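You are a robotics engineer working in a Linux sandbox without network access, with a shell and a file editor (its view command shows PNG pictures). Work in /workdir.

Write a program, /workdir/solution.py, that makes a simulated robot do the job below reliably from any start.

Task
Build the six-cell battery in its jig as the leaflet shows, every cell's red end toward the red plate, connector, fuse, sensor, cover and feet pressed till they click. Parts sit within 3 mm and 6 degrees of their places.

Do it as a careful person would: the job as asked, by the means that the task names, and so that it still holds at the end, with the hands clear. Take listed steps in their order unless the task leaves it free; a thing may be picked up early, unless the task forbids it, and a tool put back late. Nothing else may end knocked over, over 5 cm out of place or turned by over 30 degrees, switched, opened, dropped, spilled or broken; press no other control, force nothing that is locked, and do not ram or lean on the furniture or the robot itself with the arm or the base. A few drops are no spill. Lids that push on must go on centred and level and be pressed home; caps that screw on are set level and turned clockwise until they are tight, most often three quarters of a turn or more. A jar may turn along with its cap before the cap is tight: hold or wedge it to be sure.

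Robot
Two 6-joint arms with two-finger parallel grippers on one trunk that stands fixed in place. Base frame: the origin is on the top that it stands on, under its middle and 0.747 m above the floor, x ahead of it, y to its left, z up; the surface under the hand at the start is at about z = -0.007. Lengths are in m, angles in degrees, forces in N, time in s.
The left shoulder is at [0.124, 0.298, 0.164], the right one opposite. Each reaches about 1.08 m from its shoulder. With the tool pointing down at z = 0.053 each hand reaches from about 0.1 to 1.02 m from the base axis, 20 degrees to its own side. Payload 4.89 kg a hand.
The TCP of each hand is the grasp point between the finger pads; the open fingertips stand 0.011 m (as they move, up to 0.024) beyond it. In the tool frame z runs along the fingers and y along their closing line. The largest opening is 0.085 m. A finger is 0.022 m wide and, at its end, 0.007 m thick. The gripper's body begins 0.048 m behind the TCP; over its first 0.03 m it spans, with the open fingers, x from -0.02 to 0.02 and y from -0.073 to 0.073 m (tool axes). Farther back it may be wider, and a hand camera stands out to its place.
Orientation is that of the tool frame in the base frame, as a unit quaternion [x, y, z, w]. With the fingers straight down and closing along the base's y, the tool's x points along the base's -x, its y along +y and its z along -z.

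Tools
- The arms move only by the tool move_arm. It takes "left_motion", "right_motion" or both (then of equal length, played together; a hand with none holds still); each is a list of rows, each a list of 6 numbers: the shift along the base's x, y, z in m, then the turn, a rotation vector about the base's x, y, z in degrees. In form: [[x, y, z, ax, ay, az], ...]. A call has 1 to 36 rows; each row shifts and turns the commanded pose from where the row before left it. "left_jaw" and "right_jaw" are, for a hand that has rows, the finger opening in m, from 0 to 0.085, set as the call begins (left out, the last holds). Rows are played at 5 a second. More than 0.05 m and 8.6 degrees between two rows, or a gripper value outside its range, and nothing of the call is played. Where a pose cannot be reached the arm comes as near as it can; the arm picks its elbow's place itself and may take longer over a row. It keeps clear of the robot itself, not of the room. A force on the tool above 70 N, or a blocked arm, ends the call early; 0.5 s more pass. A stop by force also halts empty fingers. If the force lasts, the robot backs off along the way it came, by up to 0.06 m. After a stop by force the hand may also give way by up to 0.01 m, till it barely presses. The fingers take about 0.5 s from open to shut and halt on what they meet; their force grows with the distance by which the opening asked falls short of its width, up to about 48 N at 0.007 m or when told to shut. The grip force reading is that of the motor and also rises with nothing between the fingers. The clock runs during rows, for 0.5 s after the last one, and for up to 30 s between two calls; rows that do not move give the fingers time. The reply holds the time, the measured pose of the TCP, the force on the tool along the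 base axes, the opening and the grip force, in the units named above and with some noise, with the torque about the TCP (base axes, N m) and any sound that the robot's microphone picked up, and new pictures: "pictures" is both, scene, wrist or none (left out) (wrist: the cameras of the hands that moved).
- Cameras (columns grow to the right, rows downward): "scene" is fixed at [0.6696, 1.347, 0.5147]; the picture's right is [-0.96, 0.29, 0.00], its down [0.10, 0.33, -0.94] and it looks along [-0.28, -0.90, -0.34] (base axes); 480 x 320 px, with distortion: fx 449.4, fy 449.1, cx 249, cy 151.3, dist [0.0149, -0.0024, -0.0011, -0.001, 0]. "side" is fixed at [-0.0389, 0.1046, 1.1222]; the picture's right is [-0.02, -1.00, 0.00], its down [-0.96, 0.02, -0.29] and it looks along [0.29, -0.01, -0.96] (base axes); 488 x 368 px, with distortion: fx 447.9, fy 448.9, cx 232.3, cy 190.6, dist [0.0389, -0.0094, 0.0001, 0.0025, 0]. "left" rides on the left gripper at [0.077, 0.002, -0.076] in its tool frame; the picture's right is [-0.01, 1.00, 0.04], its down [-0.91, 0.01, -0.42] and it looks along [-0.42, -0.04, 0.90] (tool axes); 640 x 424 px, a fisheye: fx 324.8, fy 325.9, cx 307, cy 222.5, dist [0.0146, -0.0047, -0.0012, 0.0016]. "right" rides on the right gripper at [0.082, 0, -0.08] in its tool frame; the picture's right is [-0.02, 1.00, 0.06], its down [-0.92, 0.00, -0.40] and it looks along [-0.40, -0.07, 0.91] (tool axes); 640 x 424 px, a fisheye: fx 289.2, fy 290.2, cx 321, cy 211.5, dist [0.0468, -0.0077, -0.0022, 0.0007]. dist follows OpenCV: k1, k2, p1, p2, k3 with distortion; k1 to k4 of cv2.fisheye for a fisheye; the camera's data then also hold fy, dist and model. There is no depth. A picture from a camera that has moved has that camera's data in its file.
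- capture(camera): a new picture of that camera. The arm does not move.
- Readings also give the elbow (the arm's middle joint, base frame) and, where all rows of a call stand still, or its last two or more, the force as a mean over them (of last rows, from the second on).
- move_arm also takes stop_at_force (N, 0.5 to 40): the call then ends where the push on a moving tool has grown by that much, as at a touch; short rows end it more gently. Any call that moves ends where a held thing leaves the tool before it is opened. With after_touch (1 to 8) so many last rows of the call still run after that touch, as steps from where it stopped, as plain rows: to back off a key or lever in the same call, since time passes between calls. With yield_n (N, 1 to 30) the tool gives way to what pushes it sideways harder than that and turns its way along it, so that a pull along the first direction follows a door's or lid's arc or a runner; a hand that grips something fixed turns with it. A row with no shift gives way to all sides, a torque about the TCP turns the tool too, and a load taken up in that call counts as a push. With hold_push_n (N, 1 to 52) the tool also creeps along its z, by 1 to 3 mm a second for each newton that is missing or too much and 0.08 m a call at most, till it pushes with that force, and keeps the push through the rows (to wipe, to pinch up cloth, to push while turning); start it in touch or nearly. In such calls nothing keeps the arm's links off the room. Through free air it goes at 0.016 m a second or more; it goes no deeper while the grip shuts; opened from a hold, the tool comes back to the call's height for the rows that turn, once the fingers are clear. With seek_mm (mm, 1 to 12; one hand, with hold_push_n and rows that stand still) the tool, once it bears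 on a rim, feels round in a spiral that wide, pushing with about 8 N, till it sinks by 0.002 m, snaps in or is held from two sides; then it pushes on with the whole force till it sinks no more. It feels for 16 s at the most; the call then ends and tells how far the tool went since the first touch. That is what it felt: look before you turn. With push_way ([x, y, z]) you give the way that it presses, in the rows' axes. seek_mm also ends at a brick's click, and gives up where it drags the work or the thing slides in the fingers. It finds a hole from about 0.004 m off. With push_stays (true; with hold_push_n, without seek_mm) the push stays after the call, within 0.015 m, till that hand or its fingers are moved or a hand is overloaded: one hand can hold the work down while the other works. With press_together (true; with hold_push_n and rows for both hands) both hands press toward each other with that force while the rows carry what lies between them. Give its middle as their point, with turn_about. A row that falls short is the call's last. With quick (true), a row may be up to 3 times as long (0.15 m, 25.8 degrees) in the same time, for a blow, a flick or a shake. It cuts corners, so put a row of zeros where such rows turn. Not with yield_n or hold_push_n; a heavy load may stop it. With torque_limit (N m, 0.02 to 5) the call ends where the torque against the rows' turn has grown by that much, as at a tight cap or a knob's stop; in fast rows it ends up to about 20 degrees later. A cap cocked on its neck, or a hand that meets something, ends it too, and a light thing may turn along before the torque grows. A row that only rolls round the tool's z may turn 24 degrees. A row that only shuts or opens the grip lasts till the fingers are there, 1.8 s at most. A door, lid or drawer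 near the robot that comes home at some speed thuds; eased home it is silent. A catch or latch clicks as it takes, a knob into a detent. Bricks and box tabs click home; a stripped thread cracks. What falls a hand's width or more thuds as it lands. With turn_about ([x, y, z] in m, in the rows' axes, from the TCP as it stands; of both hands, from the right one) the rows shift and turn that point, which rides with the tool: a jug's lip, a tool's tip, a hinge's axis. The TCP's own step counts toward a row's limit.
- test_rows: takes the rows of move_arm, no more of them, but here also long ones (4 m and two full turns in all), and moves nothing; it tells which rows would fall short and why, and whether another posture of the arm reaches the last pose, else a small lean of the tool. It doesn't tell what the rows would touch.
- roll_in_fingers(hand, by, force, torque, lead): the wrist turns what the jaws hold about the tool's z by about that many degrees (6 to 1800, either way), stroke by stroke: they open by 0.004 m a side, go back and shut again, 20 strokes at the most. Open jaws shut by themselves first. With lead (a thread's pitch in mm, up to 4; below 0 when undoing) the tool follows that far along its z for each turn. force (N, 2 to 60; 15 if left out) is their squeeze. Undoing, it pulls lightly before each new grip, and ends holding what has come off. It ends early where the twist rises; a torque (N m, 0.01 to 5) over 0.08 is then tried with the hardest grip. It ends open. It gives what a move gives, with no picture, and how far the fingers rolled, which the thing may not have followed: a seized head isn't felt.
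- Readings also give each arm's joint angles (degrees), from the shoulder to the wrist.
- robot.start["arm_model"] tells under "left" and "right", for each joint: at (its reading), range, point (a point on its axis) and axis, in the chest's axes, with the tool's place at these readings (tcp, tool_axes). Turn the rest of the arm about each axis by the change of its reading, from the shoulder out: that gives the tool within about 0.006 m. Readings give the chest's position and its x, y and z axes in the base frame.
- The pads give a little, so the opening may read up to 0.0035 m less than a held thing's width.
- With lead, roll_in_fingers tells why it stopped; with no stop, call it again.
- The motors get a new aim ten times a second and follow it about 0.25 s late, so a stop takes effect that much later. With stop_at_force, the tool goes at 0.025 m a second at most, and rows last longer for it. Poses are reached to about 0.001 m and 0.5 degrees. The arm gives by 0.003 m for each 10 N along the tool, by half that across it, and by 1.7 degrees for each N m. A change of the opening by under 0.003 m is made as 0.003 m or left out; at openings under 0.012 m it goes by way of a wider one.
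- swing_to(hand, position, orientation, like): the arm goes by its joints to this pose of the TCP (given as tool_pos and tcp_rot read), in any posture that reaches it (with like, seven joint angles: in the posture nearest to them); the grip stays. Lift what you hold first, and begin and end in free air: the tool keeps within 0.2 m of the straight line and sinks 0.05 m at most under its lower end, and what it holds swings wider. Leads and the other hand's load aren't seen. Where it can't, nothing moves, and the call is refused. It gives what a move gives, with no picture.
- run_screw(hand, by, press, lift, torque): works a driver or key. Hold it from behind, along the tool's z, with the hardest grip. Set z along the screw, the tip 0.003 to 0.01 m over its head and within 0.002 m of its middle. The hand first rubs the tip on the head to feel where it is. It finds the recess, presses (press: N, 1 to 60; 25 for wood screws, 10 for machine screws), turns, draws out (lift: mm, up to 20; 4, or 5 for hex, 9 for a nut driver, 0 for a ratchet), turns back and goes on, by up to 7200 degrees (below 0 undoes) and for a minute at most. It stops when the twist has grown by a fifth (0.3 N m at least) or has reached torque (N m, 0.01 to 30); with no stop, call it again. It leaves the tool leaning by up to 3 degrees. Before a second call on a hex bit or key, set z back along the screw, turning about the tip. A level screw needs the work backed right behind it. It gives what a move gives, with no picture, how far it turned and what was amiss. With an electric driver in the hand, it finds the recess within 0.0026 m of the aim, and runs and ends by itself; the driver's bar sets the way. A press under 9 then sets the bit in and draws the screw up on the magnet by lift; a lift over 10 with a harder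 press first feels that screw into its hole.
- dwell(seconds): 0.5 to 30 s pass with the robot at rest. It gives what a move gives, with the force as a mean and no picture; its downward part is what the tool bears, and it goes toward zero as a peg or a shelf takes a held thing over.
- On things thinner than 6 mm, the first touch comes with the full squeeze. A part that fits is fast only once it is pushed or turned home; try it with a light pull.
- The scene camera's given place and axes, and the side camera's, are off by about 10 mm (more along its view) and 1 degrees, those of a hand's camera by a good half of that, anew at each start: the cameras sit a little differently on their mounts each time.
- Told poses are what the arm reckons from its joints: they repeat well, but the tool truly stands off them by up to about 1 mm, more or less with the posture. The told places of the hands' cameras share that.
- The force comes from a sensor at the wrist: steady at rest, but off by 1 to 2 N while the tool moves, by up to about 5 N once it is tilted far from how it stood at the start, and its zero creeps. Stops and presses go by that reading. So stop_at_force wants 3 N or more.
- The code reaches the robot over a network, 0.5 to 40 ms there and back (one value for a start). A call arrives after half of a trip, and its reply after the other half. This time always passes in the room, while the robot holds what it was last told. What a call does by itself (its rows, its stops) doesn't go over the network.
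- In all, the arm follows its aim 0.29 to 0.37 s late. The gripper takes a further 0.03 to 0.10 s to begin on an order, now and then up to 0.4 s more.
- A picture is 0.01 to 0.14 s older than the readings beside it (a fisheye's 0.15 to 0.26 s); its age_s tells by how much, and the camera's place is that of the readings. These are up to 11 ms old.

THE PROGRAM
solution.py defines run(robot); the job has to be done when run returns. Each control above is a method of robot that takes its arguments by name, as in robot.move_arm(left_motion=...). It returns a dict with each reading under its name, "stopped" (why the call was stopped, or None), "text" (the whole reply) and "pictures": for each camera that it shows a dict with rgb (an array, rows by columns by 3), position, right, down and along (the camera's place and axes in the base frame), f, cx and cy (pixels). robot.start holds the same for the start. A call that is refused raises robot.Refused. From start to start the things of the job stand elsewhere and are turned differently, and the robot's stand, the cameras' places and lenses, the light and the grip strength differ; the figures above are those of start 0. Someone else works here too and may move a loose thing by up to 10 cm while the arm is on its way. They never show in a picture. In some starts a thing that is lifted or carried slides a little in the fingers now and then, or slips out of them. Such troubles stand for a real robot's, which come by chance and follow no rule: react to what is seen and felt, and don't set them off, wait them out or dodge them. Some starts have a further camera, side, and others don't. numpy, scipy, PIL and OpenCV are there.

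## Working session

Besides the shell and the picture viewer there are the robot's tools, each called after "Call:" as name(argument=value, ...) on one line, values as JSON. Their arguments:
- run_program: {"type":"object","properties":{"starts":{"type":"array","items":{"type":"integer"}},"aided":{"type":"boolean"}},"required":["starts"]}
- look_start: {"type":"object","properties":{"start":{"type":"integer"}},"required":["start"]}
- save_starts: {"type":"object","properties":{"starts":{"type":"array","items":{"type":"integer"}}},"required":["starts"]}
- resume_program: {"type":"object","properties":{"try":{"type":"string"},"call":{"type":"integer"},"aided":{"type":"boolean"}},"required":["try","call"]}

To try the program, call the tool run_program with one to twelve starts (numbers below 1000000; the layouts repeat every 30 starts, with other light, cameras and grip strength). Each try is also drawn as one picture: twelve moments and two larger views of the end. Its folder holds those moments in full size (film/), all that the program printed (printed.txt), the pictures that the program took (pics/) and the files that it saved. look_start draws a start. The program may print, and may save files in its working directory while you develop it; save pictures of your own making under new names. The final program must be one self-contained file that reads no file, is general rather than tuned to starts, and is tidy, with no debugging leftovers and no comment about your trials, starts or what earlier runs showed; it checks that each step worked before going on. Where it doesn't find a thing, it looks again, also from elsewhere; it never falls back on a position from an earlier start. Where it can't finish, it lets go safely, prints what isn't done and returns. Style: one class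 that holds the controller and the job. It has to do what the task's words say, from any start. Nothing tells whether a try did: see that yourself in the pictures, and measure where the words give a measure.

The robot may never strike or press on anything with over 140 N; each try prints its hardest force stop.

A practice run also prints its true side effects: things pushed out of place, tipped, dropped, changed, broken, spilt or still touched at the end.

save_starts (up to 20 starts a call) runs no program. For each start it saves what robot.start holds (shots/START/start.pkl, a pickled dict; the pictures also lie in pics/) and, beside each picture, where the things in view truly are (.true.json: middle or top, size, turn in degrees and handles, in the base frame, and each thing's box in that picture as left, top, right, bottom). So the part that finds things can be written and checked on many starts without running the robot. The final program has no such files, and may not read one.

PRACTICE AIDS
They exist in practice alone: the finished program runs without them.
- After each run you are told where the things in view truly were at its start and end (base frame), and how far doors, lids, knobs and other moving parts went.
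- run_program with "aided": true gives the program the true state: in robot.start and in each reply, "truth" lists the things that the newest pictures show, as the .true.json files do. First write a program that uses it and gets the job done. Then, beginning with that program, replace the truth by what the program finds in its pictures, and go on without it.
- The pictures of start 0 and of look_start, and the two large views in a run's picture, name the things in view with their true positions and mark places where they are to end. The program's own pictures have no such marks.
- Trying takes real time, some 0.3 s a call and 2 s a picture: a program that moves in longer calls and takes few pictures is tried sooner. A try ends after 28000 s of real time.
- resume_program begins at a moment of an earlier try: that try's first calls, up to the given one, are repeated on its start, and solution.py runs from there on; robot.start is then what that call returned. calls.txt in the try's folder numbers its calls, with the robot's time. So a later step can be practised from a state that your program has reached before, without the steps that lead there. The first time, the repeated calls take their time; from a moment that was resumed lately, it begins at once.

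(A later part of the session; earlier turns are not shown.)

```bash
cd /workdir && cat src/e_robot.py src/f_bench.py
```

```text
# ---------------------------------------------------------------- the controller and the job

SURVEY = ((-84, 0.3), (-62, 0.36), (-36, 0.36), (-10, 0.36), (16, 0.36), (42, 0.36), (68, 0.36))
SLIDING = (3, 3, 0.01, 0.01, 0.01, 4)
TRAVEL_HEIGHT = 0.042
TOUCH_FORCE, ENTRY_FORCE, GIVE = 4.5, 8, 0.33 * MM
SQUEEZE, RELEASE = 0.008, 0.004


class BatteryBuilder:
    """Drives both arms and builds the battery; a step that fails raises RuntimeError and is tried anew."""

    def __init__(self, robot):
        self.robot, self.reply = robot, robot.start
        self.chance = np.random.default_rng(0)
        self.mount = {hand: pose() for hand in SIDE}
        self.offset = {hand: np.zeros(3) for hand in SIDE}
        self.aim = {hand: self.tool(hand) for hand in SIDE}
        self.parks = {hand: tool_poses(hand, np.array(PARK_JOINTS)) for hand in SIDE}
        self.balance, self.rays, self.lens = {}, {}, {}
        self.level, self.scale, self.parts, self.failed = 0.0, 1.0, [], []
        self.boxes = [(pose((0.5, -1.12, 0)), np.array([2, 0.5, 2]))]
        self.readings = {hand: 1 for hand in SIDE}
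        self.hand, self.load, self.clicked = "right", None, False

    # ------------------------------------------------------------ moving

    def tool(self, hand):
        return pose(self.reply[hand + "_tool_pos"] + self.offset[hand], Rotation.from_quat(self.reply[hand + "_tcp_rot"]).as_matrix())

    def opening(self, hand):
        return self.reply[hand + "_opening"]

    def holds(self, plan):
        """Whether the fingers stand as far apart as the part that they are to hold is wide."""
        return max(plan.width - 0.004, 0.4 * plan.width) < self.opening(plan.hand) < plan.width + 0.003

    def move(self, hand, targets=(), jaw=None, rest=0, pictures="none", **options):
        """Moves a hand straight through poses; tells whether a touch that was asked for ended the move."""
        rows, end = rows_through(self.aim[hand], targets)
        rows += [[0.0] * 6] * rest
        if jaw is not None:
            options[hand + "_jaw"] = float(np.clip(jaw, 0, WIDEST))
        for first in range(-36 * ((len(rows) + 35) // 36), 0, 36):
            motion = {hand + "_motion": rows[first:first + 36 or None]}
            if len(targets) and hand + " hand would fall short" in self.robot.test_rows(**motion):
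                self.lose_aim(hand)
                raise RuntimeError(f"the {hand} arm can't go that way")
            self.reply = self.robot.move_arm(**motion, **options, pictures=pictures if first == -36 else "none")
            click = any(sound in str(self.reply.get("heard")) for sound in ("click", "snap"))
            self.clicked |= click
            if self.reply["stopped"] or "out of reach" in self.reply["text"]:
                self.lose_aim(hand)
                if (click or {"stop_at_force", "hold_push_n"} & set(options)) and self.reply["stopped"] and (not self.load or self.holds(self.load)):
                    return True
                raise RuntimeError(f"the {hand} arm stopped short: {self.reply['stopped']}")
        self.aim[hand] = end
        return False

    def lose_aim(self, hand):
        """Takes the measured pose for the commanded one, till readings in free air tell it better."""
        self.aim[hand], self.readings[hand] = self.tool(hand), 0

    def seek(self, force):
        """Feels round for the way down and bears down with a force; returns the height of the TCP."""
        hand = self.hand
        self.move(hand, rest=4, hold_push_n=force, seek_mm=2.5)
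        self.lose_aim(hand)
        self.aim[hand][2, 3] -= GIVE * self.reply[hand + "_contact_force"][2]
        return self.tool(hand)[2, 3]

    def room(self, hand, tools, other, opening=WIDEST, load=None, low=False):
        """For each tool pose, the room left to the robot, the bench and what stands on it; low poses may near the bench."""
        links, bulk = arm_state(hand, tools, opening)[1][:, 3:], LINK_BULK[3:]
        gaps = [robot_clearance(hand, tools, other, opening) - 0.004]
        if load:
            half = load.part.kind.model.half
            cargo = placed(np.reshape(tools, (-1, 4, 4)) @ load.held, CORNERS * half).reshape(-1, 2, 4, 3).swapaxes(1, 2)
            links, bulk = np.hstack([links, cargo]), np.r_[bulk, [0] * 4]
            bodies = np.hstack([POST, arm_state(hand, self.aim[hand])[1][:, :1], arm_state(OTHER[hand], other)[1]])
            gaps.append(link_gaps(cargo, bulk[-4:], bodies, np.r_[POST_BULK, LINK_BULK[0], LINK_BULK]).min((1, 2)))
        points = np.linspace(links[:, :, 0], links[:, :, 1], 4)
        gaps += [(box_gap(points, *box) - bulk).min((0, 2)) for box in self.boxes]
        heights = points[..., 2] - bulk - self.level
        gaps.append(heights[..., :4].min((0, 2)) - 0.03 if low else heights.min((0, 2)) - TRAVEL_HEIGHT)
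        return np.min(gaps, 0)

    def best_room(self, hand, tools, **details):
        """The room at each tool pose once the other arm has made way."""
        room = np.full(len(tools), -1.0)
        for park in self.parks[OTHER[hand]]:
            tight = room < 0.01
            if tight.any():
                room[tight] = np.maximum(room[tight], self.room(hand, tools[tight], park, **details))
        return room

    def route(self, hand, goal, other, **details):
        """A free path for one arm while the other stands at a pose, or None."""
        start = self.aim[hand]
        least = min(0, self.room(hand, start, other, **details)[0] - MM)
        apart = min(ARMS_APART, *arm_gap(hand, [start, goal], other)) - 0.004
        top = max(start[2, 3], goal[2, 3])

        def free(tools):
            return self.room(hand, tools, other, **details).min() >= least and arm_gap(hand, tools, other).min() > apart

        for attempt in range(80):
            if attempt < 5:
                stops = [shifted(end, (top - end[2, 3] + 0.012 * (attempt - 1) ** 2) * EZ) for end in (start, goal) if attempt]
            else:
                ends = arm_state(hand, [start, goal])[0]
                easy = np.array([0, 5, 112, 117, 90, 0]) + ends * [1, 0, 0, 0, 0, 1] + self.chance.normal(0, min(attempt / 2, 20), (2, 6))
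                stops = tool_poses(hand, ends + self.chance.uniform(0, 1, (2, 6)) * (easy - ends))
                stops[:, 2, 3] = np.minimum(stops[:, 2, 3], top + 0.004 * attempt)
            stops = [start, *stops, goal]
            if free(stops):
                path = np.concatenate([arc(hand, a, b) for a, b in zip(stops, stops[1:]) if b is goal or not np.allclose(a, b)])
                if free(path):
                    return path
        return None

    def go(self, hand, goal, jaw=None, **options):
        """Takes a hand through free air to a pose, after parking the other arm out of its way."""
        other = OTHER[hand]
        details = {"opening": self.opening(hand) if jaw is None else jaw, "load": self.load}
        parks = list(self.parks[other])
        parks.insert(0 if hand == self.hand else len(parks), self.aim[other])
        parks.sort(key=lambda park: -min(ARMS_APART, *arm_gap(hand, [goal, shifted(goal, -0.05 * EZ)], park)))
        if self.load and self.load.hand == other:
            parks, details["load"] = [self.aim[other]], None
        for park in parks:
            stays = park is self.aim[other]
            if self.room(hand, goal, park, **details)[0] < 0 or not stays and self.room(other, park, goal)[0] < 0:
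                continue
            path = self.route(hand, goal, park, **details)
            away = [] if path is None or stays else self.route(other, park, self.aim[hand])
            if path is not None and away is not None:
                self.move(other, away)
                self.hand = hand
                self.move(hand, path, jaw, **options)
                return
        raise RuntimeError(f"there is no free way for the {hand} arm")

    def lower(self, goal, before=0.004, beyond=0.0, force=TOUCH_FORCE):
        """Feels down to a pose, slowly at the end; returns how far above it the hand touched, or None."""
        hand = self.hand
        heights = np.r_[np.arange(min(before, (self.aim[hand] - goal)[2, 3]), -beyond, -1.2 * MM), -beyond]
        if not self.move(hand, shifted(goal, heights[:, None] * EZ), stop_at_force=force, rest=2):
            return None
        touch = (self.tool(hand) - goal)[2, 3]
        self.aim[hand], self.readings[hand] = shifted(goal, touch * EZ), 1
        return touch

    def rise(self, height, **options):
        self.move(self.hand, [shifted(self.aim[self.hand], height * EZ)], **options)

    def hovering(self, tools, hanging=0.0):
        """The poses raised, and drawn back if they lean, till fingers and what hangs that far below them can travel."""
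        lowest = tools[..., 2, 3] + 0.024 * tools[..., 2, 2] - 0.011 * np.abs(tools[..., 2, 0]) - 0.045 * np.abs(tools[..., 2, 1])
        rise = np.maximum(self.level + TRAVEL_HEIGHT + 0.01 + hanging - lowest, 0.025)
        return shifted(tools, rise[..., None] * EZ - tools[..., :3, 2] * (0.04, 0.04, 0))

    # ------------------------------------------------------------ looking

    def picture(self, goal=None, hand=None, jaw=None):
        """A view from a hand, at a pose that it first goes to or where it stands."""
        hand = hand or self.hand
        if goal is None:
            self.move(hand, rest=2, pictures="wrist")
        else:
            self.go(hand, goal, jaw, rest=2, pictures="wrist")
        self.readings[hand] = min(self.readings[hand] + 1, 6)
        self.aim[hand] = nudged(self.aim[hand], step_between(self.aim[hand], self.tool(hand)) / self.readings[hand])
        shot = self.reply["pictures"][hand]
        axes = Rotation.from_matrix(np.stack([shot["right"], shot["down"], shot["along"]], 1)).as_matrix()
        told = pose(shot["position"] + self.offset[hand], axes)
        view = Record(hand=hand, told=told, image=np.float32(shot["rgb"]), focal=np.array([shot["f"], shot["fy"]]),
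                      centre=np.array([shot["cx"], shot["cy"]]), distortion=shot["dist"], opening=self.opening(hand),
                      tool=told @ inverse(self.lens[hand]) if hand in self.lens else self.tool(hand), other=self.tool(OTHER[hand]))
        return frame_view(view, self.mount[hand])

    def look(self, spot, side=None, slant=28, distance=0.17, hands=tuple(SIDE)):
        """A view of a spot, from about that slant and distance and, where it can be, from that side."""
        options = []
        for hand, farther in itertools.product(hands, (0, 0.04, 0.1)):
            axes = np.array([turn(EZ, way) @ turn(EY, lean) @ turn(EX, roll) @ DOWN
                             for way in range(0, 360, 20) for lean in (-20, -8, 0, 12, 24) for roll in (-18, 0, 18)])
            tools = pose(spot - axes @ placed(self.lens[hand], (distance + farther) * unit(np.array([0, -0.12, 1]))), axes)
            eyes = (tools @ self.lens[hand])[:, :3, 3]
            rays, (joints, links) = unit(eyes - spot), arm_state(hand, tools)
            screens = np.hstack([links[:, :3], np.broadcast_to(POST, links[:, :3].shape)])
            gap = (segment_gap(eyes[:, None], spot + 0.02 * rays[:, None], screens[:, :, 0], screens[:, :, 1]) - np.r_[LINK_BULK[:3], POST_BULK]).min(1)
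            cost = (np.abs(joints - arm_state(hand, self.aim[hand])[0]).max(1) / 150 + 1.2 * (hand != self.hand) + 25 * farther
                    + np.abs(np.degrees(np.arccos(rays[:, 2])) - slant) / 12 + np.abs(tools[:, 2, 1]) + 200 * np.maximum(0.02 - gap, 0))
            if side is not None:
                cost += np.abs(wrapped(heading(rays) - side)) / 25
            free = self.best_room(hand, tools) > 0.006
            options += zip(cost[free], itertools.repeat(hand), tools[free])
        for _, hand, goal in sorted(options, key=lambda option: option[0])[:40:8]:
            with contextlib.suppress(RuntimeError):
                return self.picture(goal, hand, WIDEST)
        raise RuntimeError("no hand can look there")

    def sweep(self, hand, stops, shift):
        """Views from an arm that swings round its base."""
        views = []
        for pan, reach in stops:
            way = SIDE[hand] * (pan + shift)
            for nearer in (0, 0.04, 0.08):
                place = BASE[hand] * [1, 1, 0] + turn(EZ, way) @ EX * (reach - nearer) + 0.26 * EZ
                with contextlib.suppress(RuntimeError):
                    views.append(self.picture(pose(place, turn(EZ, way + SIDE[hand] * 90) @ turn(EY, 15) @ DOWN), hand, WIDEST))
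                    break
        return views

    def survey(self, shift, stops=SURVEY):
        """Views of the whole bench, from a sweep of each arm."""
        first = min(SIDE, key=lambda hand: SIDE[hand] * self.aim[hand][1, 3])
        return self.sweep(first, stops, shift) + self.sweep(OTHER[first], stops, shift)

    # ------------------------------------------------------------ the bench

    def learn_camera(self, views):
        """Notes one camera's place on its hand, its rays, and its colour cast as the fingers show it."""
        hand, (rows, columns) = views[0].hand, views[0].clear.shape
        lenses = np.array([inverse(view.tool) @ view.told for view in views])
        self.lens[hand] = pose(lenses[:, :3, 3].mean(0), Rotation.from_matrix(lenses[:, :3, :3]).mean().as_matrix())
        self.rays[hand] = sight_lines(views[0], np.dstack(np.meshgrid(range(columns), range(rows)))).astype(np.float32)
        knuckle = lattice(10, (48, 62), (-45, -32), 1.5) * MM
        greys = [np.median(sample(cv2.blur(view.image, (3, 3)), project(view, placed(view.tool, knuckle * [1, side, 1]))), 0)
                 for view in views for side in (1, -1)]
        self.balance[hand] = np.float32(np.median([(grey[1] + 1) / (grey + 1) for grey in greys], 0) * [1, 1, 0.96])

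    def top_view(self, views, feature, height):
        """The mean of a per-pixel feature over the bench, with one cell to two millimetres."""
        spots = MAP_CORNER + 2 * MM * np.dstack(np.meshgrid(range(MAP_SHAPE[1] // 2), range(MAP_SHAPE[0] // 2)))
        spots = np.dstack([spots, np.full(spots.shape[:2], height)])
        total, weights = np.zeros((2,) + spots.shape[:2], np.float32)
        for view in views:
            x, y = np.maximum((view.camera[:2, 3] - MAP_CORNER - 0.4) / (2 * MM), 0).astype(int)
            near = np.s_[y:y + 400, x:x + 400]
            pixels = project(view, spots[near])
            weight = unit(spots[near] - view.camera[:3, 3])[..., 2] ** 8 * sample(view.clear, pixels)
            total[near] += weight * sample(np.float32(feature(view)), pixels)
            weights[near] += weight
        return total / (weights + 1e-3), spots

    @staticmethod
    def find_slab(chart, spots, allowed, half, headings):
        """The pose of the rectangle that stands out most from its surroundings in a top view."""
        reach = np.arange(-int(half[0] * 0.7), int(half[0] * 0.7) + 1)
        offsets = 2.0 * np.dstack(np.meshgrid(reach, reach))
        found = []
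        for way in headings:
            spans = np.abs(offsets @ turn(EZ, way)[:2, :2])
            template = np.float32(2.0 * (spans < half).all(-1) - (spans < half + 18).all(-1))
            match = np.where(allowed, cv2.filter2D(chart, -1, template), -np.inf)
            found.append((match.max(), pose(spots.reshape(-1, 3)[match.argmax()], turn(EZ, way))))
        return max(found, key=lambda each: each[0])[1]

    def green_only(self, view):
        """The view with nothing in it but the outline of the green table top."""
        green = np.clip(greenness(cv2.blur(view.image, (3, 3)) * self.balance[view.hand]), 0.01, 0.09)
        return altered(view, image=cv2.merge([2000 * green] * 3))

    def spot_jig(self, views):
        def ruddy(view):
            red, green, blue = cv2.split(view.image * self.balance[view.hand])
            return 2.0 * ((red > 1.13 * green) & (red > 1.2 * blue)) - 1

        chart, spots = self.top_view(views, ruddy, 0.005)
        allowed = (np.abs(spots[..., 0] - 0.33) < 0.2) & (np.abs(spots[..., 1]) < 0.45)
        return self.find_slab(chart, spots, allowed, JIG_HALF, range(-126, -53, 3))

    def calibrate(self, views, guess):
        """Finds both camera mounts, the kit's scale, and where each arm reckons the jig to be."""
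        jig, pads = jig_model(), pad_model()
        slab = build_model([("orange", block(*JIG_HALF, (-9, 0)))], piece=7)
        slab.smooth[:] = True
        hands = {hand: [view for view in views if view.hand == hand] for hand in SIDE}
        fingers = [altered(own[0], image=np.mean([view.image for view in own], 0), clear=own[0].lit, told=self.lens[hand])
                   for hand, own in hands.items()]
        near = [view for view in views if np.linalg.norm((view.told - guess)[:2, 3]) < 0.3
                and len(edges_in_sight(view, view.camera, jig, guess)[0]) > 80]

        def unpack(values):
            steps = dict(zip(SIDE, values[:24].reshape(2, 12)))
            return ({hand: nudged(pose(), step[:6]) for hand, step in steps.items()},
                    {hand: nudged(guess, step[6:]) for hand, step in steps.items()}, 1 + values[24] / 100)

        def scene(shown, model, close_ups):
            def entries(values):
                mounts, frames, scale = unpack(values)
                return ([(view, view.told @ mounts[view.hand], model, scaled(frames[view.hand], scale), ()) for view in shown]
                        + [(view, view.told @ mounts[view.hand], pads, pose(), ()) for view in close_ups])
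            return entries

        spread = [7, 7, 7, 1, 1, 1, 10, 10, 10, 0.2, 0.2, 3] * 2 + [8]
        values, _ = fit_edges(scene([self.green_only(view) for view in near], slab, []), spread, (28, 20, 12, 6))
        values, _ = fit_edges(scene(near, jig, []), spread, (4, 3), values)
        values, support = fit_edges(scene(near, jig, fingers * 10), spread, (5, 4, 3, 2, 2), values)
        if min(np.median(support[:len(near)]), *support[-2:]) < 0.35:
            return False
        self.mount, frames, self.scale = unpack(values)
        middle = np.mean(list(frames.values()), 0)
        self.jig = pose(middle[:3, 3], turn(EZ, heading(middle[:3, 0])))
        self.level = self.jig[2, 3] - JIG_HEIGHT
        for hand in SIDE:
            self.offset[hand] = (self.jig - frames[hand])[:3, 3]
            self.aim[hand] = shifted(self.aim[hand], self.offset[hand])
            for view in hands[hand]:
                view.told, view.tool = shifted(np.array([view.told, view.tool]), self.offset[hand])
                frame_view(view, self.mount[hand])
        return True

    def map_bench(self, views):
        """Finds the table, the trays and the leaflet round the jig, and maps their heights and colours."""
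        bench = shifted(self.jig, -JIG_HEIGHT * EZ)
        outlines = [self.green_only(view) for view in views]
        chart, spots = self.top_view(outlines, lambda view: 1 - 2.0 * (view.image[..., 0] > 100), self.level)
        local = placed(inverse(bench), spots)

        def fitted(model, guess, shown, spread, windows):
            def frame(values):
                return scaled(nudged(guess, np.r_[values[:2], 0, 0, 0, values[2]]), 1 + values[3] / 100)
            shown = [view for view in shown if np.linalg.norm((view.camera - guess)[:2, 3]) < 0.38]
            return frame(fit_edges(lambda values: [(view, view.camera, model, frame(values), ()) for view in shown], spread, windows)[0])

        behind = (np.abs(local[..., 0]) < 0.25) & (np.abs(local[..., 1] - 0.29) < 0.08)
        stand = self.find_slab(chart, spots, behind, np.array([204, 85]), heading(bench[:3, 0]) + np.arange(-12, 13, 3))
        leaflet = leaflet_model()
        stand = fitted(leaflet, stand @ pose(-0.085 * EY), outlines, (10, 10, 2, 4), (16, 10, 5, 3))
        fixtures = [(JIG, jig_model(), scaled(shifted(bench, JIG_HEIGHT * EZ), self.scale)), (0, leaflet, scaled(stand, 1.02))]
        for hand, size in (("left", 1.0), ("right", self.scale)):
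            tray, guess = tray_model(hand), scaled(bench @ pose((-0.315 * SIDE[hand], 0.035, TRAY_HEIGHT)), size)
            fixtures.append((TRAY, tray, fitted(tray, guess, views, (3, 3, 0.1, 0.1), (6, 4, 2))))
        table = build_model([("green", block(640, (-380, 425), (-30, 0)))], piece=100)
        plinth = build_model([("black", block(103, 94, (-12, 0)))], piece=100)
        self.ground = np.full(MAP_SHAPE, self.level, np.float32)
        self.paint, self.fussy = np.zeros((2,) + MAP_SHAPE, np.uint8)
        self.surface = self.ground - MM
        for paint, model, frame in [(TABLE, table, bench)] + fixtures + [(PLINTH, plinth, pose(BASE[hand] * [1, 1, 0])) for hand in SIDE]:
            before = self.surface.copy()
            stamp(self.surface, model, frame if paint != PLINTH else shifted(frame, max(0, self.level + MM / 4) * EZ))
            self.paint[self.surface > before] = paint
            if paint != PLINTH:
                stamp(self.ground, model, frame)
        for centre, radius in ((BASE["left"], 86), (BASE["right"], 86), (np.zeros(3), 60)):
            cv2.circle(self.paint, ((centre[:2] - MAP_CORNER) / MM).round().astype(int), radius, 0, -1)
        details = [placed(fixtures[0][2], outline(*JIG_LABEL, 0) * MM), placed(bench, outline((595, 630), (370, 405), 0) * MM)]
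        details += [placed(frame, (outline((-5, 5), (-5, 5), 0) + corner * (model.half / MM - 7.3)) * MM)
                    for paint, model, frame in fixtures if paint for corner in CORNERS[1::2]]
        for rim in details:
            cv2.fillConvexPoly(self.fussy, ((rim[:, :2] - MAP_CORNER) / MM).round().astype(np.int32), 1)
        upright = pose(stand[:3, 3], unit(stand[:3, :3]))
        self.boxes = [(upright @ pose(axes=turn(EX, 60.7)) @ pose((0, 0.15, -0.04)), np.array([0.22, 0.16, 0.045]))] + surroundings(bench)
        self.kinds, self.jig_shape = part_kinds(self.scale), jig_model(self.scale)

    def read(self, view):
        """Prepares a view for finding parts, by tracing its rays down to the bare bench."""
        rays, eye = self.rays[view.hand] @ np.float32(view.camera[:3, :3].T), view.camera[:3, 3]
        slope = rays[..., :2] / np.minimum(rays[..., 2:], -0.2)

        def met(chart, height):
            return cv2.remap(chart, np.float32((eye[:2] - MAP_CORNER) / MM) + slope * np.float32((height - eye[2]) / MM), None, cv2.INTER_NEAREST)

        heights = np.full(view.clear.shape, self.level, np.float32)
        for height in self.level + MM * np.r_[1.5:15:2, 20:280:12]:
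            if height < eye[2]:
                heights[met(self.surface, height) > height] = height
        paint = met(self.paint, heights[..., None])
        steps = cv2.morphologyEx(heights + paint, cv2.MORPH_GRADIENT, np.ones((2, 2))) > MM
        weigh_pixels(view, self.balance[view.hand], paint, widened(met(self.fussy, heights[..., None]) | steps, 2) > 0)
        for part in self.parts:
            if part.seat is not None:
                discount(view, part.kind.model, part.frame)
        return view

    def get_bearings(self):
        """Surveys the bench, calibrates on the jig, and maps the bench and the parts on it."""
        views = []
        for attempt in range(3):
            views += self.survey(9 * attempt, SURVEY[:5])
            for hand in SIDE:
                self.learn_camera([view for view in views if view.hand == hand])
            guess = self.spot_jig(views)
            self.boxes = [(guess @ pose((0, 0.39, 0)), np.array([0.32, 0.2, 0.31]))] + surroundings(guess)
            for hand in (self.hand, OTHER[self.hand]):
                views += self.sweep(hand, SURVEY[5:], 9 * attempt)
                for side, slant, distance in ((180, 24, 0.2), (180, 3, 0.17), (90, 14, 0.19), (-90, 14, 0.19), (-30, 28, 0.2)):
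                    with contextlib.suppress(RuntimeError):
                        views.append(self.look(guess[:3, 3], SIDE[hand] * side + 25 * attempt, slant, distance, [hand]))
            if self.calibrate(views, guess):
                self.map_bench(views)
                self.take_stock([self.read(view) for view in views])
                return
        raise RuntimeError("the jig wasn't found")
```

```bash
cd /workdir && cat src/g_find.py src/h_plan.py
```

```text
    # ------------------------------------------------------------ finding parts

    def settled(self, model, frames):
        """The poses, raised or lowered till the model touches the bare bench."""
        points = placed(frames, np.vstack([model.corners, model.points]))
        return shifted(frames, (under(self.ground, points) - points[..., 2]).max(-1)[..., None] * EZ)

    def cut_outs(self, kind, spot, views, skip=None):
        """Up to three near views of a spot from different sides, marked for a kind of part."""
        points = np.vstack([spot + CORNERS * kind.model.half.max() * [0.6, 0.6, 0], [spot] * 4])
        rays = np.array([view.camera[:3, 3] - spot for view in views])
        worth = np.array([sample(view.clear, project(view, points)).mean() ** 3 for view in views]) * rays[:, 2] / dot(rays, rays) ** 1.5
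        others = [(part.kind.model, part.frame) for part in self.parts
                  if part is not skip and part.seat is None and np.linalg.norm(part.frame[:3, 3] - spot) < 0.3]
        chosen = []
        while len(chosen) < 3 and worth.max() > 0:
            chosen.append(marked(views[worth.argmax()], kind.model, spot, others))
            worth *= np.minimum(np.linalg.norm(unit(rays) - unit(rays[worth.argmax()]), axis=1), 0.7)
        return chosen

    def search(self, kind, spot, views):
        """The likeliest resting pose of a part near a spot, with its evidence and share."""
        model, size = kind.model, kind.model.half.max()

        def frames(values, rest):
            axes = turn(values[:, 2:3] * EZ) @ turn(values[:, 3:] @ [EX, EY]) @ rest
            return self.settled(model, pose(spot + values[:, :2] @ [EX, EY], axes))

        found = []
        for rest in kind.rests:
            half, stride = np.abs(rest) @ model.half, 0.002 + size / 12
            values = self.chance.uniform(-1, 1, (int(100 + 6000 * size), 5)) * np.r_[0.8 * half[:2], 180, 0, 0]
            values[:, :2] = (turn(values[:, 2:3] * EZ)[:, :2, :2] @ values[:, :2, None])[..., 0]
            noise = np.r_[stride, stride, 75 * stride / size, np.minimum(0.14 / half[1::-1], 5)]
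            for step in np.geomspace(1, 0.0004 / stride, int(6 + 110 * size)):
                trials = frames(values, rest)
                merit, share = pose_scores(model, trials, views)
                if step < 0.7 and share.max() < 0:
                    break
                merit -= np.abs(merit).max() * 0.015 * trials[:, 2, 3] / MM
                best = values[np.argsort(-merit)[:int(4 + 12 * step)]]
                change = self.chance.normal(0, step * noise, (80, 5)) * (self.chance.random((80, 5)) < 0.7)
                change[::5, 2] += 180
                values = np.vstack([best, self.chance.choice(best, 80) + change])
            leaning, level = frames(values[0] * np.array([[1, 1, 1, 1, 1], [1, 1, 1, 0, 0]]), rest)
            flat = np.ptp(under(self.ground, placed(level, 0.6 * model.points))) < MM
            for flip in pose(axes=np.array([flip for flip in kind.flips if (rest @ flip)[2, 2] > -0.7])):
                found.append((self.refine(model, leaning @ flip, views)[0], 0.8 if flat else 1))
                if flat:
                    found.append((self.refine(model, self.settled(model, level @ flip), views, SLIDING)[0], 1))
        poses, priors = map(np.array, zip(*found))
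        evidence, share = pose_scores(model, poses, views)
        best = np.argmax(evidence * priors)
        return Record(kind=kind, frame=poses[best], evidence=evidence[best], share=share[best], seat=None)

    @staticmethod
    def refine(model, frame, views, spread=(3, 3, 0.7, 2, 2, 5), windows=(4, 3, 2), blockers=()):
        """The pose with the model's edges drawn onto those of the views, and how well they agree."""
        step, support = fit_edges(lambda values: [(view, view.camera, model, nudged(frame, values), blockers) for view in views],
                                  spread, windows)
        return nudged(frame, step), support.mean()

    def sightings(self, kind, views, count, skip=None):
        """Searches the spots where the views show a kind's colour; the likeliest come first."""
        def hint(view):
            like = np.maximum(likeness(kind.colour, view.shades), likeness(kind.colour, view.shades, SIDE_LIGHT))
            return like * np.maximum(view.odd, 0.7 * dot(view.grain, view.grain) * view.sure * view.bench)

        chart, spots = self.top_view(views, hint, self.level + 0.01)
        taken = np.full(MAP_SHAPE, -1, np.float32)
        for part in self.parts:
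            if part is not skip and part.seat is None:
                stamp(taken, part.kind.model, part.frame)
        chart[widened(taken[::2, ::2], 4) > -1] = 0
        size = kind.model.half.max()
        chart = cv2.GaussianBlur(chart, (0, 0), min(size / (5 * MM), 5))
        peaks = np.flatnonzero((chart == widened(chart, int(6 + 150 * size))) & (chart > 0.06 * chart.max() + 0.005))
        peaks = peaks[np.argsort(-chart.flat[peaks])[:count]]
        return [self.search(kind, spot, self.cut_outs(kind, spot, views, skip)) for spot in spots.reshape(-1, 3)[peaks]]

    def missing(self, name):
        return len(self.kinds[name].seats) - sum(part.kind.name == name for part in self.parts)

    def take_stock(self, views, faintest=0.12):
        """Adds the missing parts that the views show; where kinds compete for a spot the better fit wins."""
        for names, least in ((("cover", "shell"), 0.2), (("cell",), 0.25), (("plus plate", "fuse", "sensor"), 0.3),
                             (self.kinds, 0.33), (self.kinds, faintest)):
            found = [part for name in names if self.missing(name)
                     for part in self.sightings(self.kinds[name], views, self.missing(name) + int(2 / least)) if part.share > 0.12]
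            rivals = []
            for part in sorted(found, key=lambda part: -part.evidence):
                group = next((group for group in rivals if overlap(part, group[0])), None)
                if group:
                    group.append(part)
                else:
                    rivals.append([part])
            wanted = [name for name in names for _ in range(self.missing(name))]
            picks = [[next((part for part in group if part.kind.name == name), None) for group in rivals] for name in wanted]
            merits = np.array([[part.share * part.evidence / group[0].evidence if part else 0
                                for part, group in zip(row, rivals)] for row in picks], ndmin=2)
            self.parts += [picks[row][column] for row, column in zip(*linear_sum_assignment(-merits)) if merits[row, column] > least]

    def find_again(self, part, spot):
        """Forgets where a part was, and looks for it round a spot."""
        self.parts = [other for other in self.parts if other is not part]
        first = self.look(spot, None, 12, 0.29)
        second = self.look(spot, heading(spot - first.camera[:3, 3]) + 70, 22, 0.29)
        self.take_stock([self.read(first), self.read(second)], 0.25)

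    def fetch(self, name):
        """The nearest loose part of a kind; the bench is searched anew if none is known."""
        for shift in (0, 11, None):
            loose = [part for part in self.parts if part.kind.name == name and part.seat is None]
            if loose:
                return min(loose, key=lambda part: np.linalg.norm(part.frame[:3, 3] - BASE[self.hand]))
            if shift is not None:
                self.take_stock([self.read(view) for view in self.survey(shift)])
        raise RuntimeError(f"no {name} was found")

    def examine(self, part):
        """Pins a loose part down, and which way round it lies, from close views on both its long sides."""
        kind, spot = part.kind, part.frame[:3, 3]
        side = heading(part.frame[:3, 0]) + 90
        side += 180 * (abs(wrapped(side - heading(self.aim[self.hand][:3, 0]))) > 90)
        views = [self.read(self.look(spot, side + way, 38 if kind.sign else 28, 0.145 + 0.4 * kind.model.half[0])) for way in (0, 180)]
        views = self.cut_outs(kind, spot, views, part)
        found = self.search(kind, spot, views)
        if found.share < 0.12:
            self.find_again(part, spot)
            raise RuntimeError(f"the {kind.name} wasn't where it had been seen")
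        part.frame = found.frame
        if kind.sign:
            flips = [found.frame @ pose(axes=flip) for flip in kind.flips]
            marks = [max(lettering(kind.sign, flip @ pose(axes=twin), view) for twin in kind.twins for view in views) for flip in flips]
            part.frame = self.refine(kind.model, flips[np.argmax(marks)], views, SLIDING)[0]

    def confirm(self, part, view):
        """Corrects a part's pose from the hand that is about to take it."""
        kind, spot = part.kind, part.frame[:3, 3]
        views = self.cut_outs(kind, spot, [view], part)
        frame, support = self.refine(kind.model, part.frame, views, SLIDING, (6, 4, 3, 2))
        if not views or support < 0.25 or pose_scores(kind.model, frame[None], views)[1][0] < 0.08:
            self.find_again(part, spot)
            raise RuntimeError(f"the {kind.name} has moved")
        part.frame = frame

    # ------------------------------------------------------------ planning

    def relief(self, skip=None):
        """The heights of the bench and of all parts but one."""
        relief = self.ground.copy()
        for part in self.parts:
            if part is not skip:
                stamp(relief, part.kind.model, part.frame)
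        return relief

    def fitted(self, name):
        return [part for part in self.parts if part.kind.name == name and part.seat is not None]

    def free_seats(self, kind):
        return sorted(set(range(len(kind.seats))) - {part.seat for part in self.fitted(kind.name)})

    def seat_pose(self, kind, seat):
        shell = self.fitted("shell")
        return (shell[0].frame if shell else shifted(self.jig, kind.model.half[2] * EZ)) @ kind.seats[seat]

    def seat_under(self, part):
        """The free seat in whose mouth a loose part already stands the right way round, or None."""
        for seat, twin in itertools.product(self.free_seats(part.kind), part.kind.twins):
            miss = step_between(self.seat_pose(part.kind, seat) @ pose(axes=twin), part.frame)
            if (np.abs(miss) < (2.5, 2.5, 9, 10, 10, 23 if part.kind.name == "foot" else 6)).all():
                return seat
        return None

    def free_spots(self, part, relief):
        """Some places on the bare table, with room round them, that both arms reach with ease."""
        space = cv2.distanceTransform(np.uint8((relief < self.level + MM) & (self.paint == TABLE)), cv2.DIST_L2, 3) * MM
        spots = placed(self.jig, lattice((-0.45, 0.45), (-0.26, 0.3), -JIG_HEIGHT, 0.01))
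        reaches = np.array([np.linalg.norm((spots - BASE[hand])[:, :2], axis=1) for hand in SIDE])
        spare = under(space, spots) - part.kind.model.half[0]
        merit = (np.minimum(spare, 0.05) - 0.4 * np.abs(reaches - reaches.clip(0.36, 0.7)).sum(0)
                 - 0.6 * np.maximum(0.2 - np.linalg.norm(spots[:, :2], axis=1), 0) - (spare < 0.008))
        chosen = []
        while len(chosen) < 5:
            chosen.append(spots[merit.argmax()])
            merit[np.linalg.norm(spots - chosen[-1], axis=1) < 0.07] -= 0.5
        return chosen

    def picks(self, kind, frame, reliefs):
        """The ways to take a part at a pose, as (hand, indices of grasps, their merits, opening)."""
        grasps = kind.grasps
        tools = frame @ grasps.frames
        for width, slack in itertools.product(np.unique(grasps.widths), (0.012, 0.006)):
            opening = min(width + slack, WIDEST)
            index = np.flatnonzero((grasps.widths == width) & (opening > width + 0.0015) & (tools[:, 2, 2] < -0.44) & (np.abs(tools[:, 2, 1]) < 0.5))
            near, wide = (headroom(relief, tools[index], gripper_points(width, opening)) for relief in reliefs)
            merits = (grasps.merits[index] - 1.2 * tools[index, 2, 2] + 60 * np.minimum(near, 0.0025)
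                      + 60 * np.clip(wide, -0.004, 0) + 40 * slack)
            index, merits = index[near > 0.6 * MM], merits[near > 0.6 * MM]
            if len(index):
                keys = np.c_[grasps.groups[index], (tools[index, :3, 3] / 0.005).round()]
                _, some, spread = np.unique(keys, return_index=True, return_inverse=True, axis=0)
                for hand in SIDE:
                    ease = self.ease(hand, tools[index[some]], opening)[spread.ravel()]
                    doubt = sum(0.15 + 0.4 * (np.abs(tools[index] - tried).max((1, 2)) < 0.2) for who, tried in self.failed if who == hand)
                    yield hand, index[ease > -1], (merits + ease - doubt)[ease > -1], opening

    def ease(self, hand, tools, opening):
        """How much low tool poses suit an arm; -1 where it can't get there and away again."""
        room = np.minimum(self.best_room(hand, tools, opening=opening, low=True), self.best_room(hand, self.hovering(tools, 0.015), opening=opening))
        reach = np.linalg.norm(tools[:, :3, 3] - BASE[hand], axis=1)
        return np.where(room > 0.002, 25 * np.minimum(room, 0.01) - 0.3 * reach - np.maximum(reach - 0.8, 0) + 0.03 * (hand == self.hand), -1)

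    def transfers(self, part, picks, goals, relief, seat):
        """The ways to bring a part to any of some goals, best first."""
        kind, found = part.kind, []
        longest_drop = 0.3 * MM if seat is None else 0.012 if kind.name == "cell" else 0.003
        twins = pose(axes=np.array(kind.twins if seat is not None or len(kind.twins) < 3 else [np.eye(3)]))
        for hand, index, merits, opening in picks:
            if not len(index):
                continue
            width, options = kind.grasps.widths[index[0]], []
            points = gripper_points(width, width + RELEASE)
            for rank, (goal, twin) in enumerate(itertools.product(goals, twins)):
                tools = goal @ twin @ kind.grasps.frames[index]
                able = np.flatnonzero(tools[:, 2, 2] < (-0.9 if seat is not None and kind.model.half[0] < 0.1 else -0.68))
                drops = np.maximum(MM - headroom(relief, tools[able], points), 0)
                total = merits[able] - 70 * drops - (1 if seat is None else 6) * (1 + tools[able, 2, 2]) - 0.3 * rank / len(goals) / len(twins)
                order = np.argsort(-total)
                order = order[drops[order] < longest_drop]
                for best in order[np.unique(kind.grasps.groups[index[able[order]]], return_index=True)[1]]:
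                    options.append(Record(part=part, hand=hand, grasp=kind.grasps.frames[index[able[best]]], width=width, opening=opening,
                                          goal=goal @ twin, twin=twin, seat=seat, merit=total[best], taker=None))
            options = sorted(options, key=lambda option: -option.merit)[:400]
            if options:
                ease = self.ease(hand, np.array([option.goal @ option.grasp for option in options]), width + RELEASE)
                found += [altered(option, merit=option.merit + each) for option, each in zip(options, ease) if each > -1]
        return sorted(found, key=lambda option: -option.merit)

    def plan(self, part, frame, stages=(0, 1, 2)):
        """The next move for a part: to its seat (0), else upright (1) or lying (2) onto a free spot; or None."""
        kind, relief = part.kind, self.relief(part)
        reliefs = widened(relief, 2), widened(relief, 5)
        picks = list(self.picks(kind, frame, reliefs))
        for stage in stages:
            if stage == 0 and kind.name == "board" and frame[2, 2] < 0.5:
                options = self.hand_overs(part, frame, relief)
            elif stage == 0:
                seat = self.free_seats(kind)[0]
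                options = self.transfers(part, picks, [self.seat_pose(kind, seat)], widened(relief, 1), seat)
            else:
                rest = kind.rests[min(stage, len(kind.rests)) - 1]
                goals = [pose(spot, turn(EZ, way) @ rest) for spot in self.free_spots(part, relief) for way in range(0, 360, 30)]
                options = self.transfers(part, picks, self.settled(kind.model, np.array(goals)), reliefs[1], None)
            for option in options[:60:6]:
                if stage < 2 or self.plan(part, option.goal, (1, 0)):
                    return option
        return None

    def hand_overs(self, part, frame, relief):
        """At most one way to take the lying board by its long edges, near an end, and pass it to the other hand."""
        kind, (length, _, height) = part.kind, part.kind.model.half
        levelling = pose(axes=turn(EX, np.degrees(np.arctan2(frame[2, 2], frame[2, 1]))))
        ends, shares, leans, depths = np.array(list(itertools.product((1, -1), (0.75, 0.55, 0.95), (0, 20, 40), np.arange(1.7, 5, 0.2) * MM))).T
        axes = turn(np.outer(-ends * leans, EZ)) @ turn(EX, 90) @ turn(np.outer(90 - 90 * ends, EZ))
        corners = np.outer(ends * shares * length, EX) - np.outer(depths - np.sin(np.radians(leans)) * PAD_WIDTH / 2, EY)
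        edges = Record(frames=pose(corners - tip_reach(2 * height) * axes[:, :, 2], axes), widths=np.full(len(ends), 2 * height),
                       merits=400 * depths - leans / 30 - np.abs(shares - 0.75), groups=ends + leans)
        gives = [(merit, hand, edges.frames[each], opening)
                 for hand, index, merits, opening in self.picks(altered(kind, grasps=edges), frame @ levelling, (widened(relief, 2), widened(relief, 5)))
                 for each, merit in zip(index, merits)]
        meetings = np.array([pose(spot + 0.085 * EZ, turn(EZ, way) @ turn(EX, roll))
                             for spot in self.free_spots(part, relief) for way in range(0, 360, 15) for roll in (35, 45, 55)])
        for _, hand, grasp, opening in sorted(gives, key=lambda give: -give[0])[:60:4]:
            frames, away = kind.grasps.frames, -np.sign(grasp[0, 3])
            index = np.flatnonzero((frames[:, 2, 2] < -0.99) & (frames[:, 0, 0] * away > 0.9) & ((frames[:, 0, 3] - grasp[0, 3]) * away > 0.046))
            takes = self.transfers(part, [(OTHER[hand], index, kind.grasps.merits[index], 0.022)], [self.seat_pose(kind, 0)], widened(relief, 1), 0)
            if takes:
                tools = {hand: meetings @ grasp, OTHER[hand]: meetings @ takes[0].grasp}
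                room = np.min([self.room(each, tools[each] @ pose(back * EZ), tools[OTHER[each]], 0.03) for each in SIDE for back in (-0.03, -0.08)], 0)
                strain = sum(np.abs(arm_state(each, tools[each])[0][:, 2:] - (100, 110, 90, 0)) @ (1, 0.5, 1, 0.3) for each in SIDE)
                if room.max() > 0.008:
                    meeting = meetings[np.argmin(strain + 1000 * (room < 0.008))]
                    return [Record(part=part, hand=hand, grasp=levelling @ grasp, width=2 * height, opening=opening, seat=0,
                                   goal=meeting @ inverse(levelling), taker=altered(takes[0], grip=meeting @ takes[0].grasp))]
        return []
```

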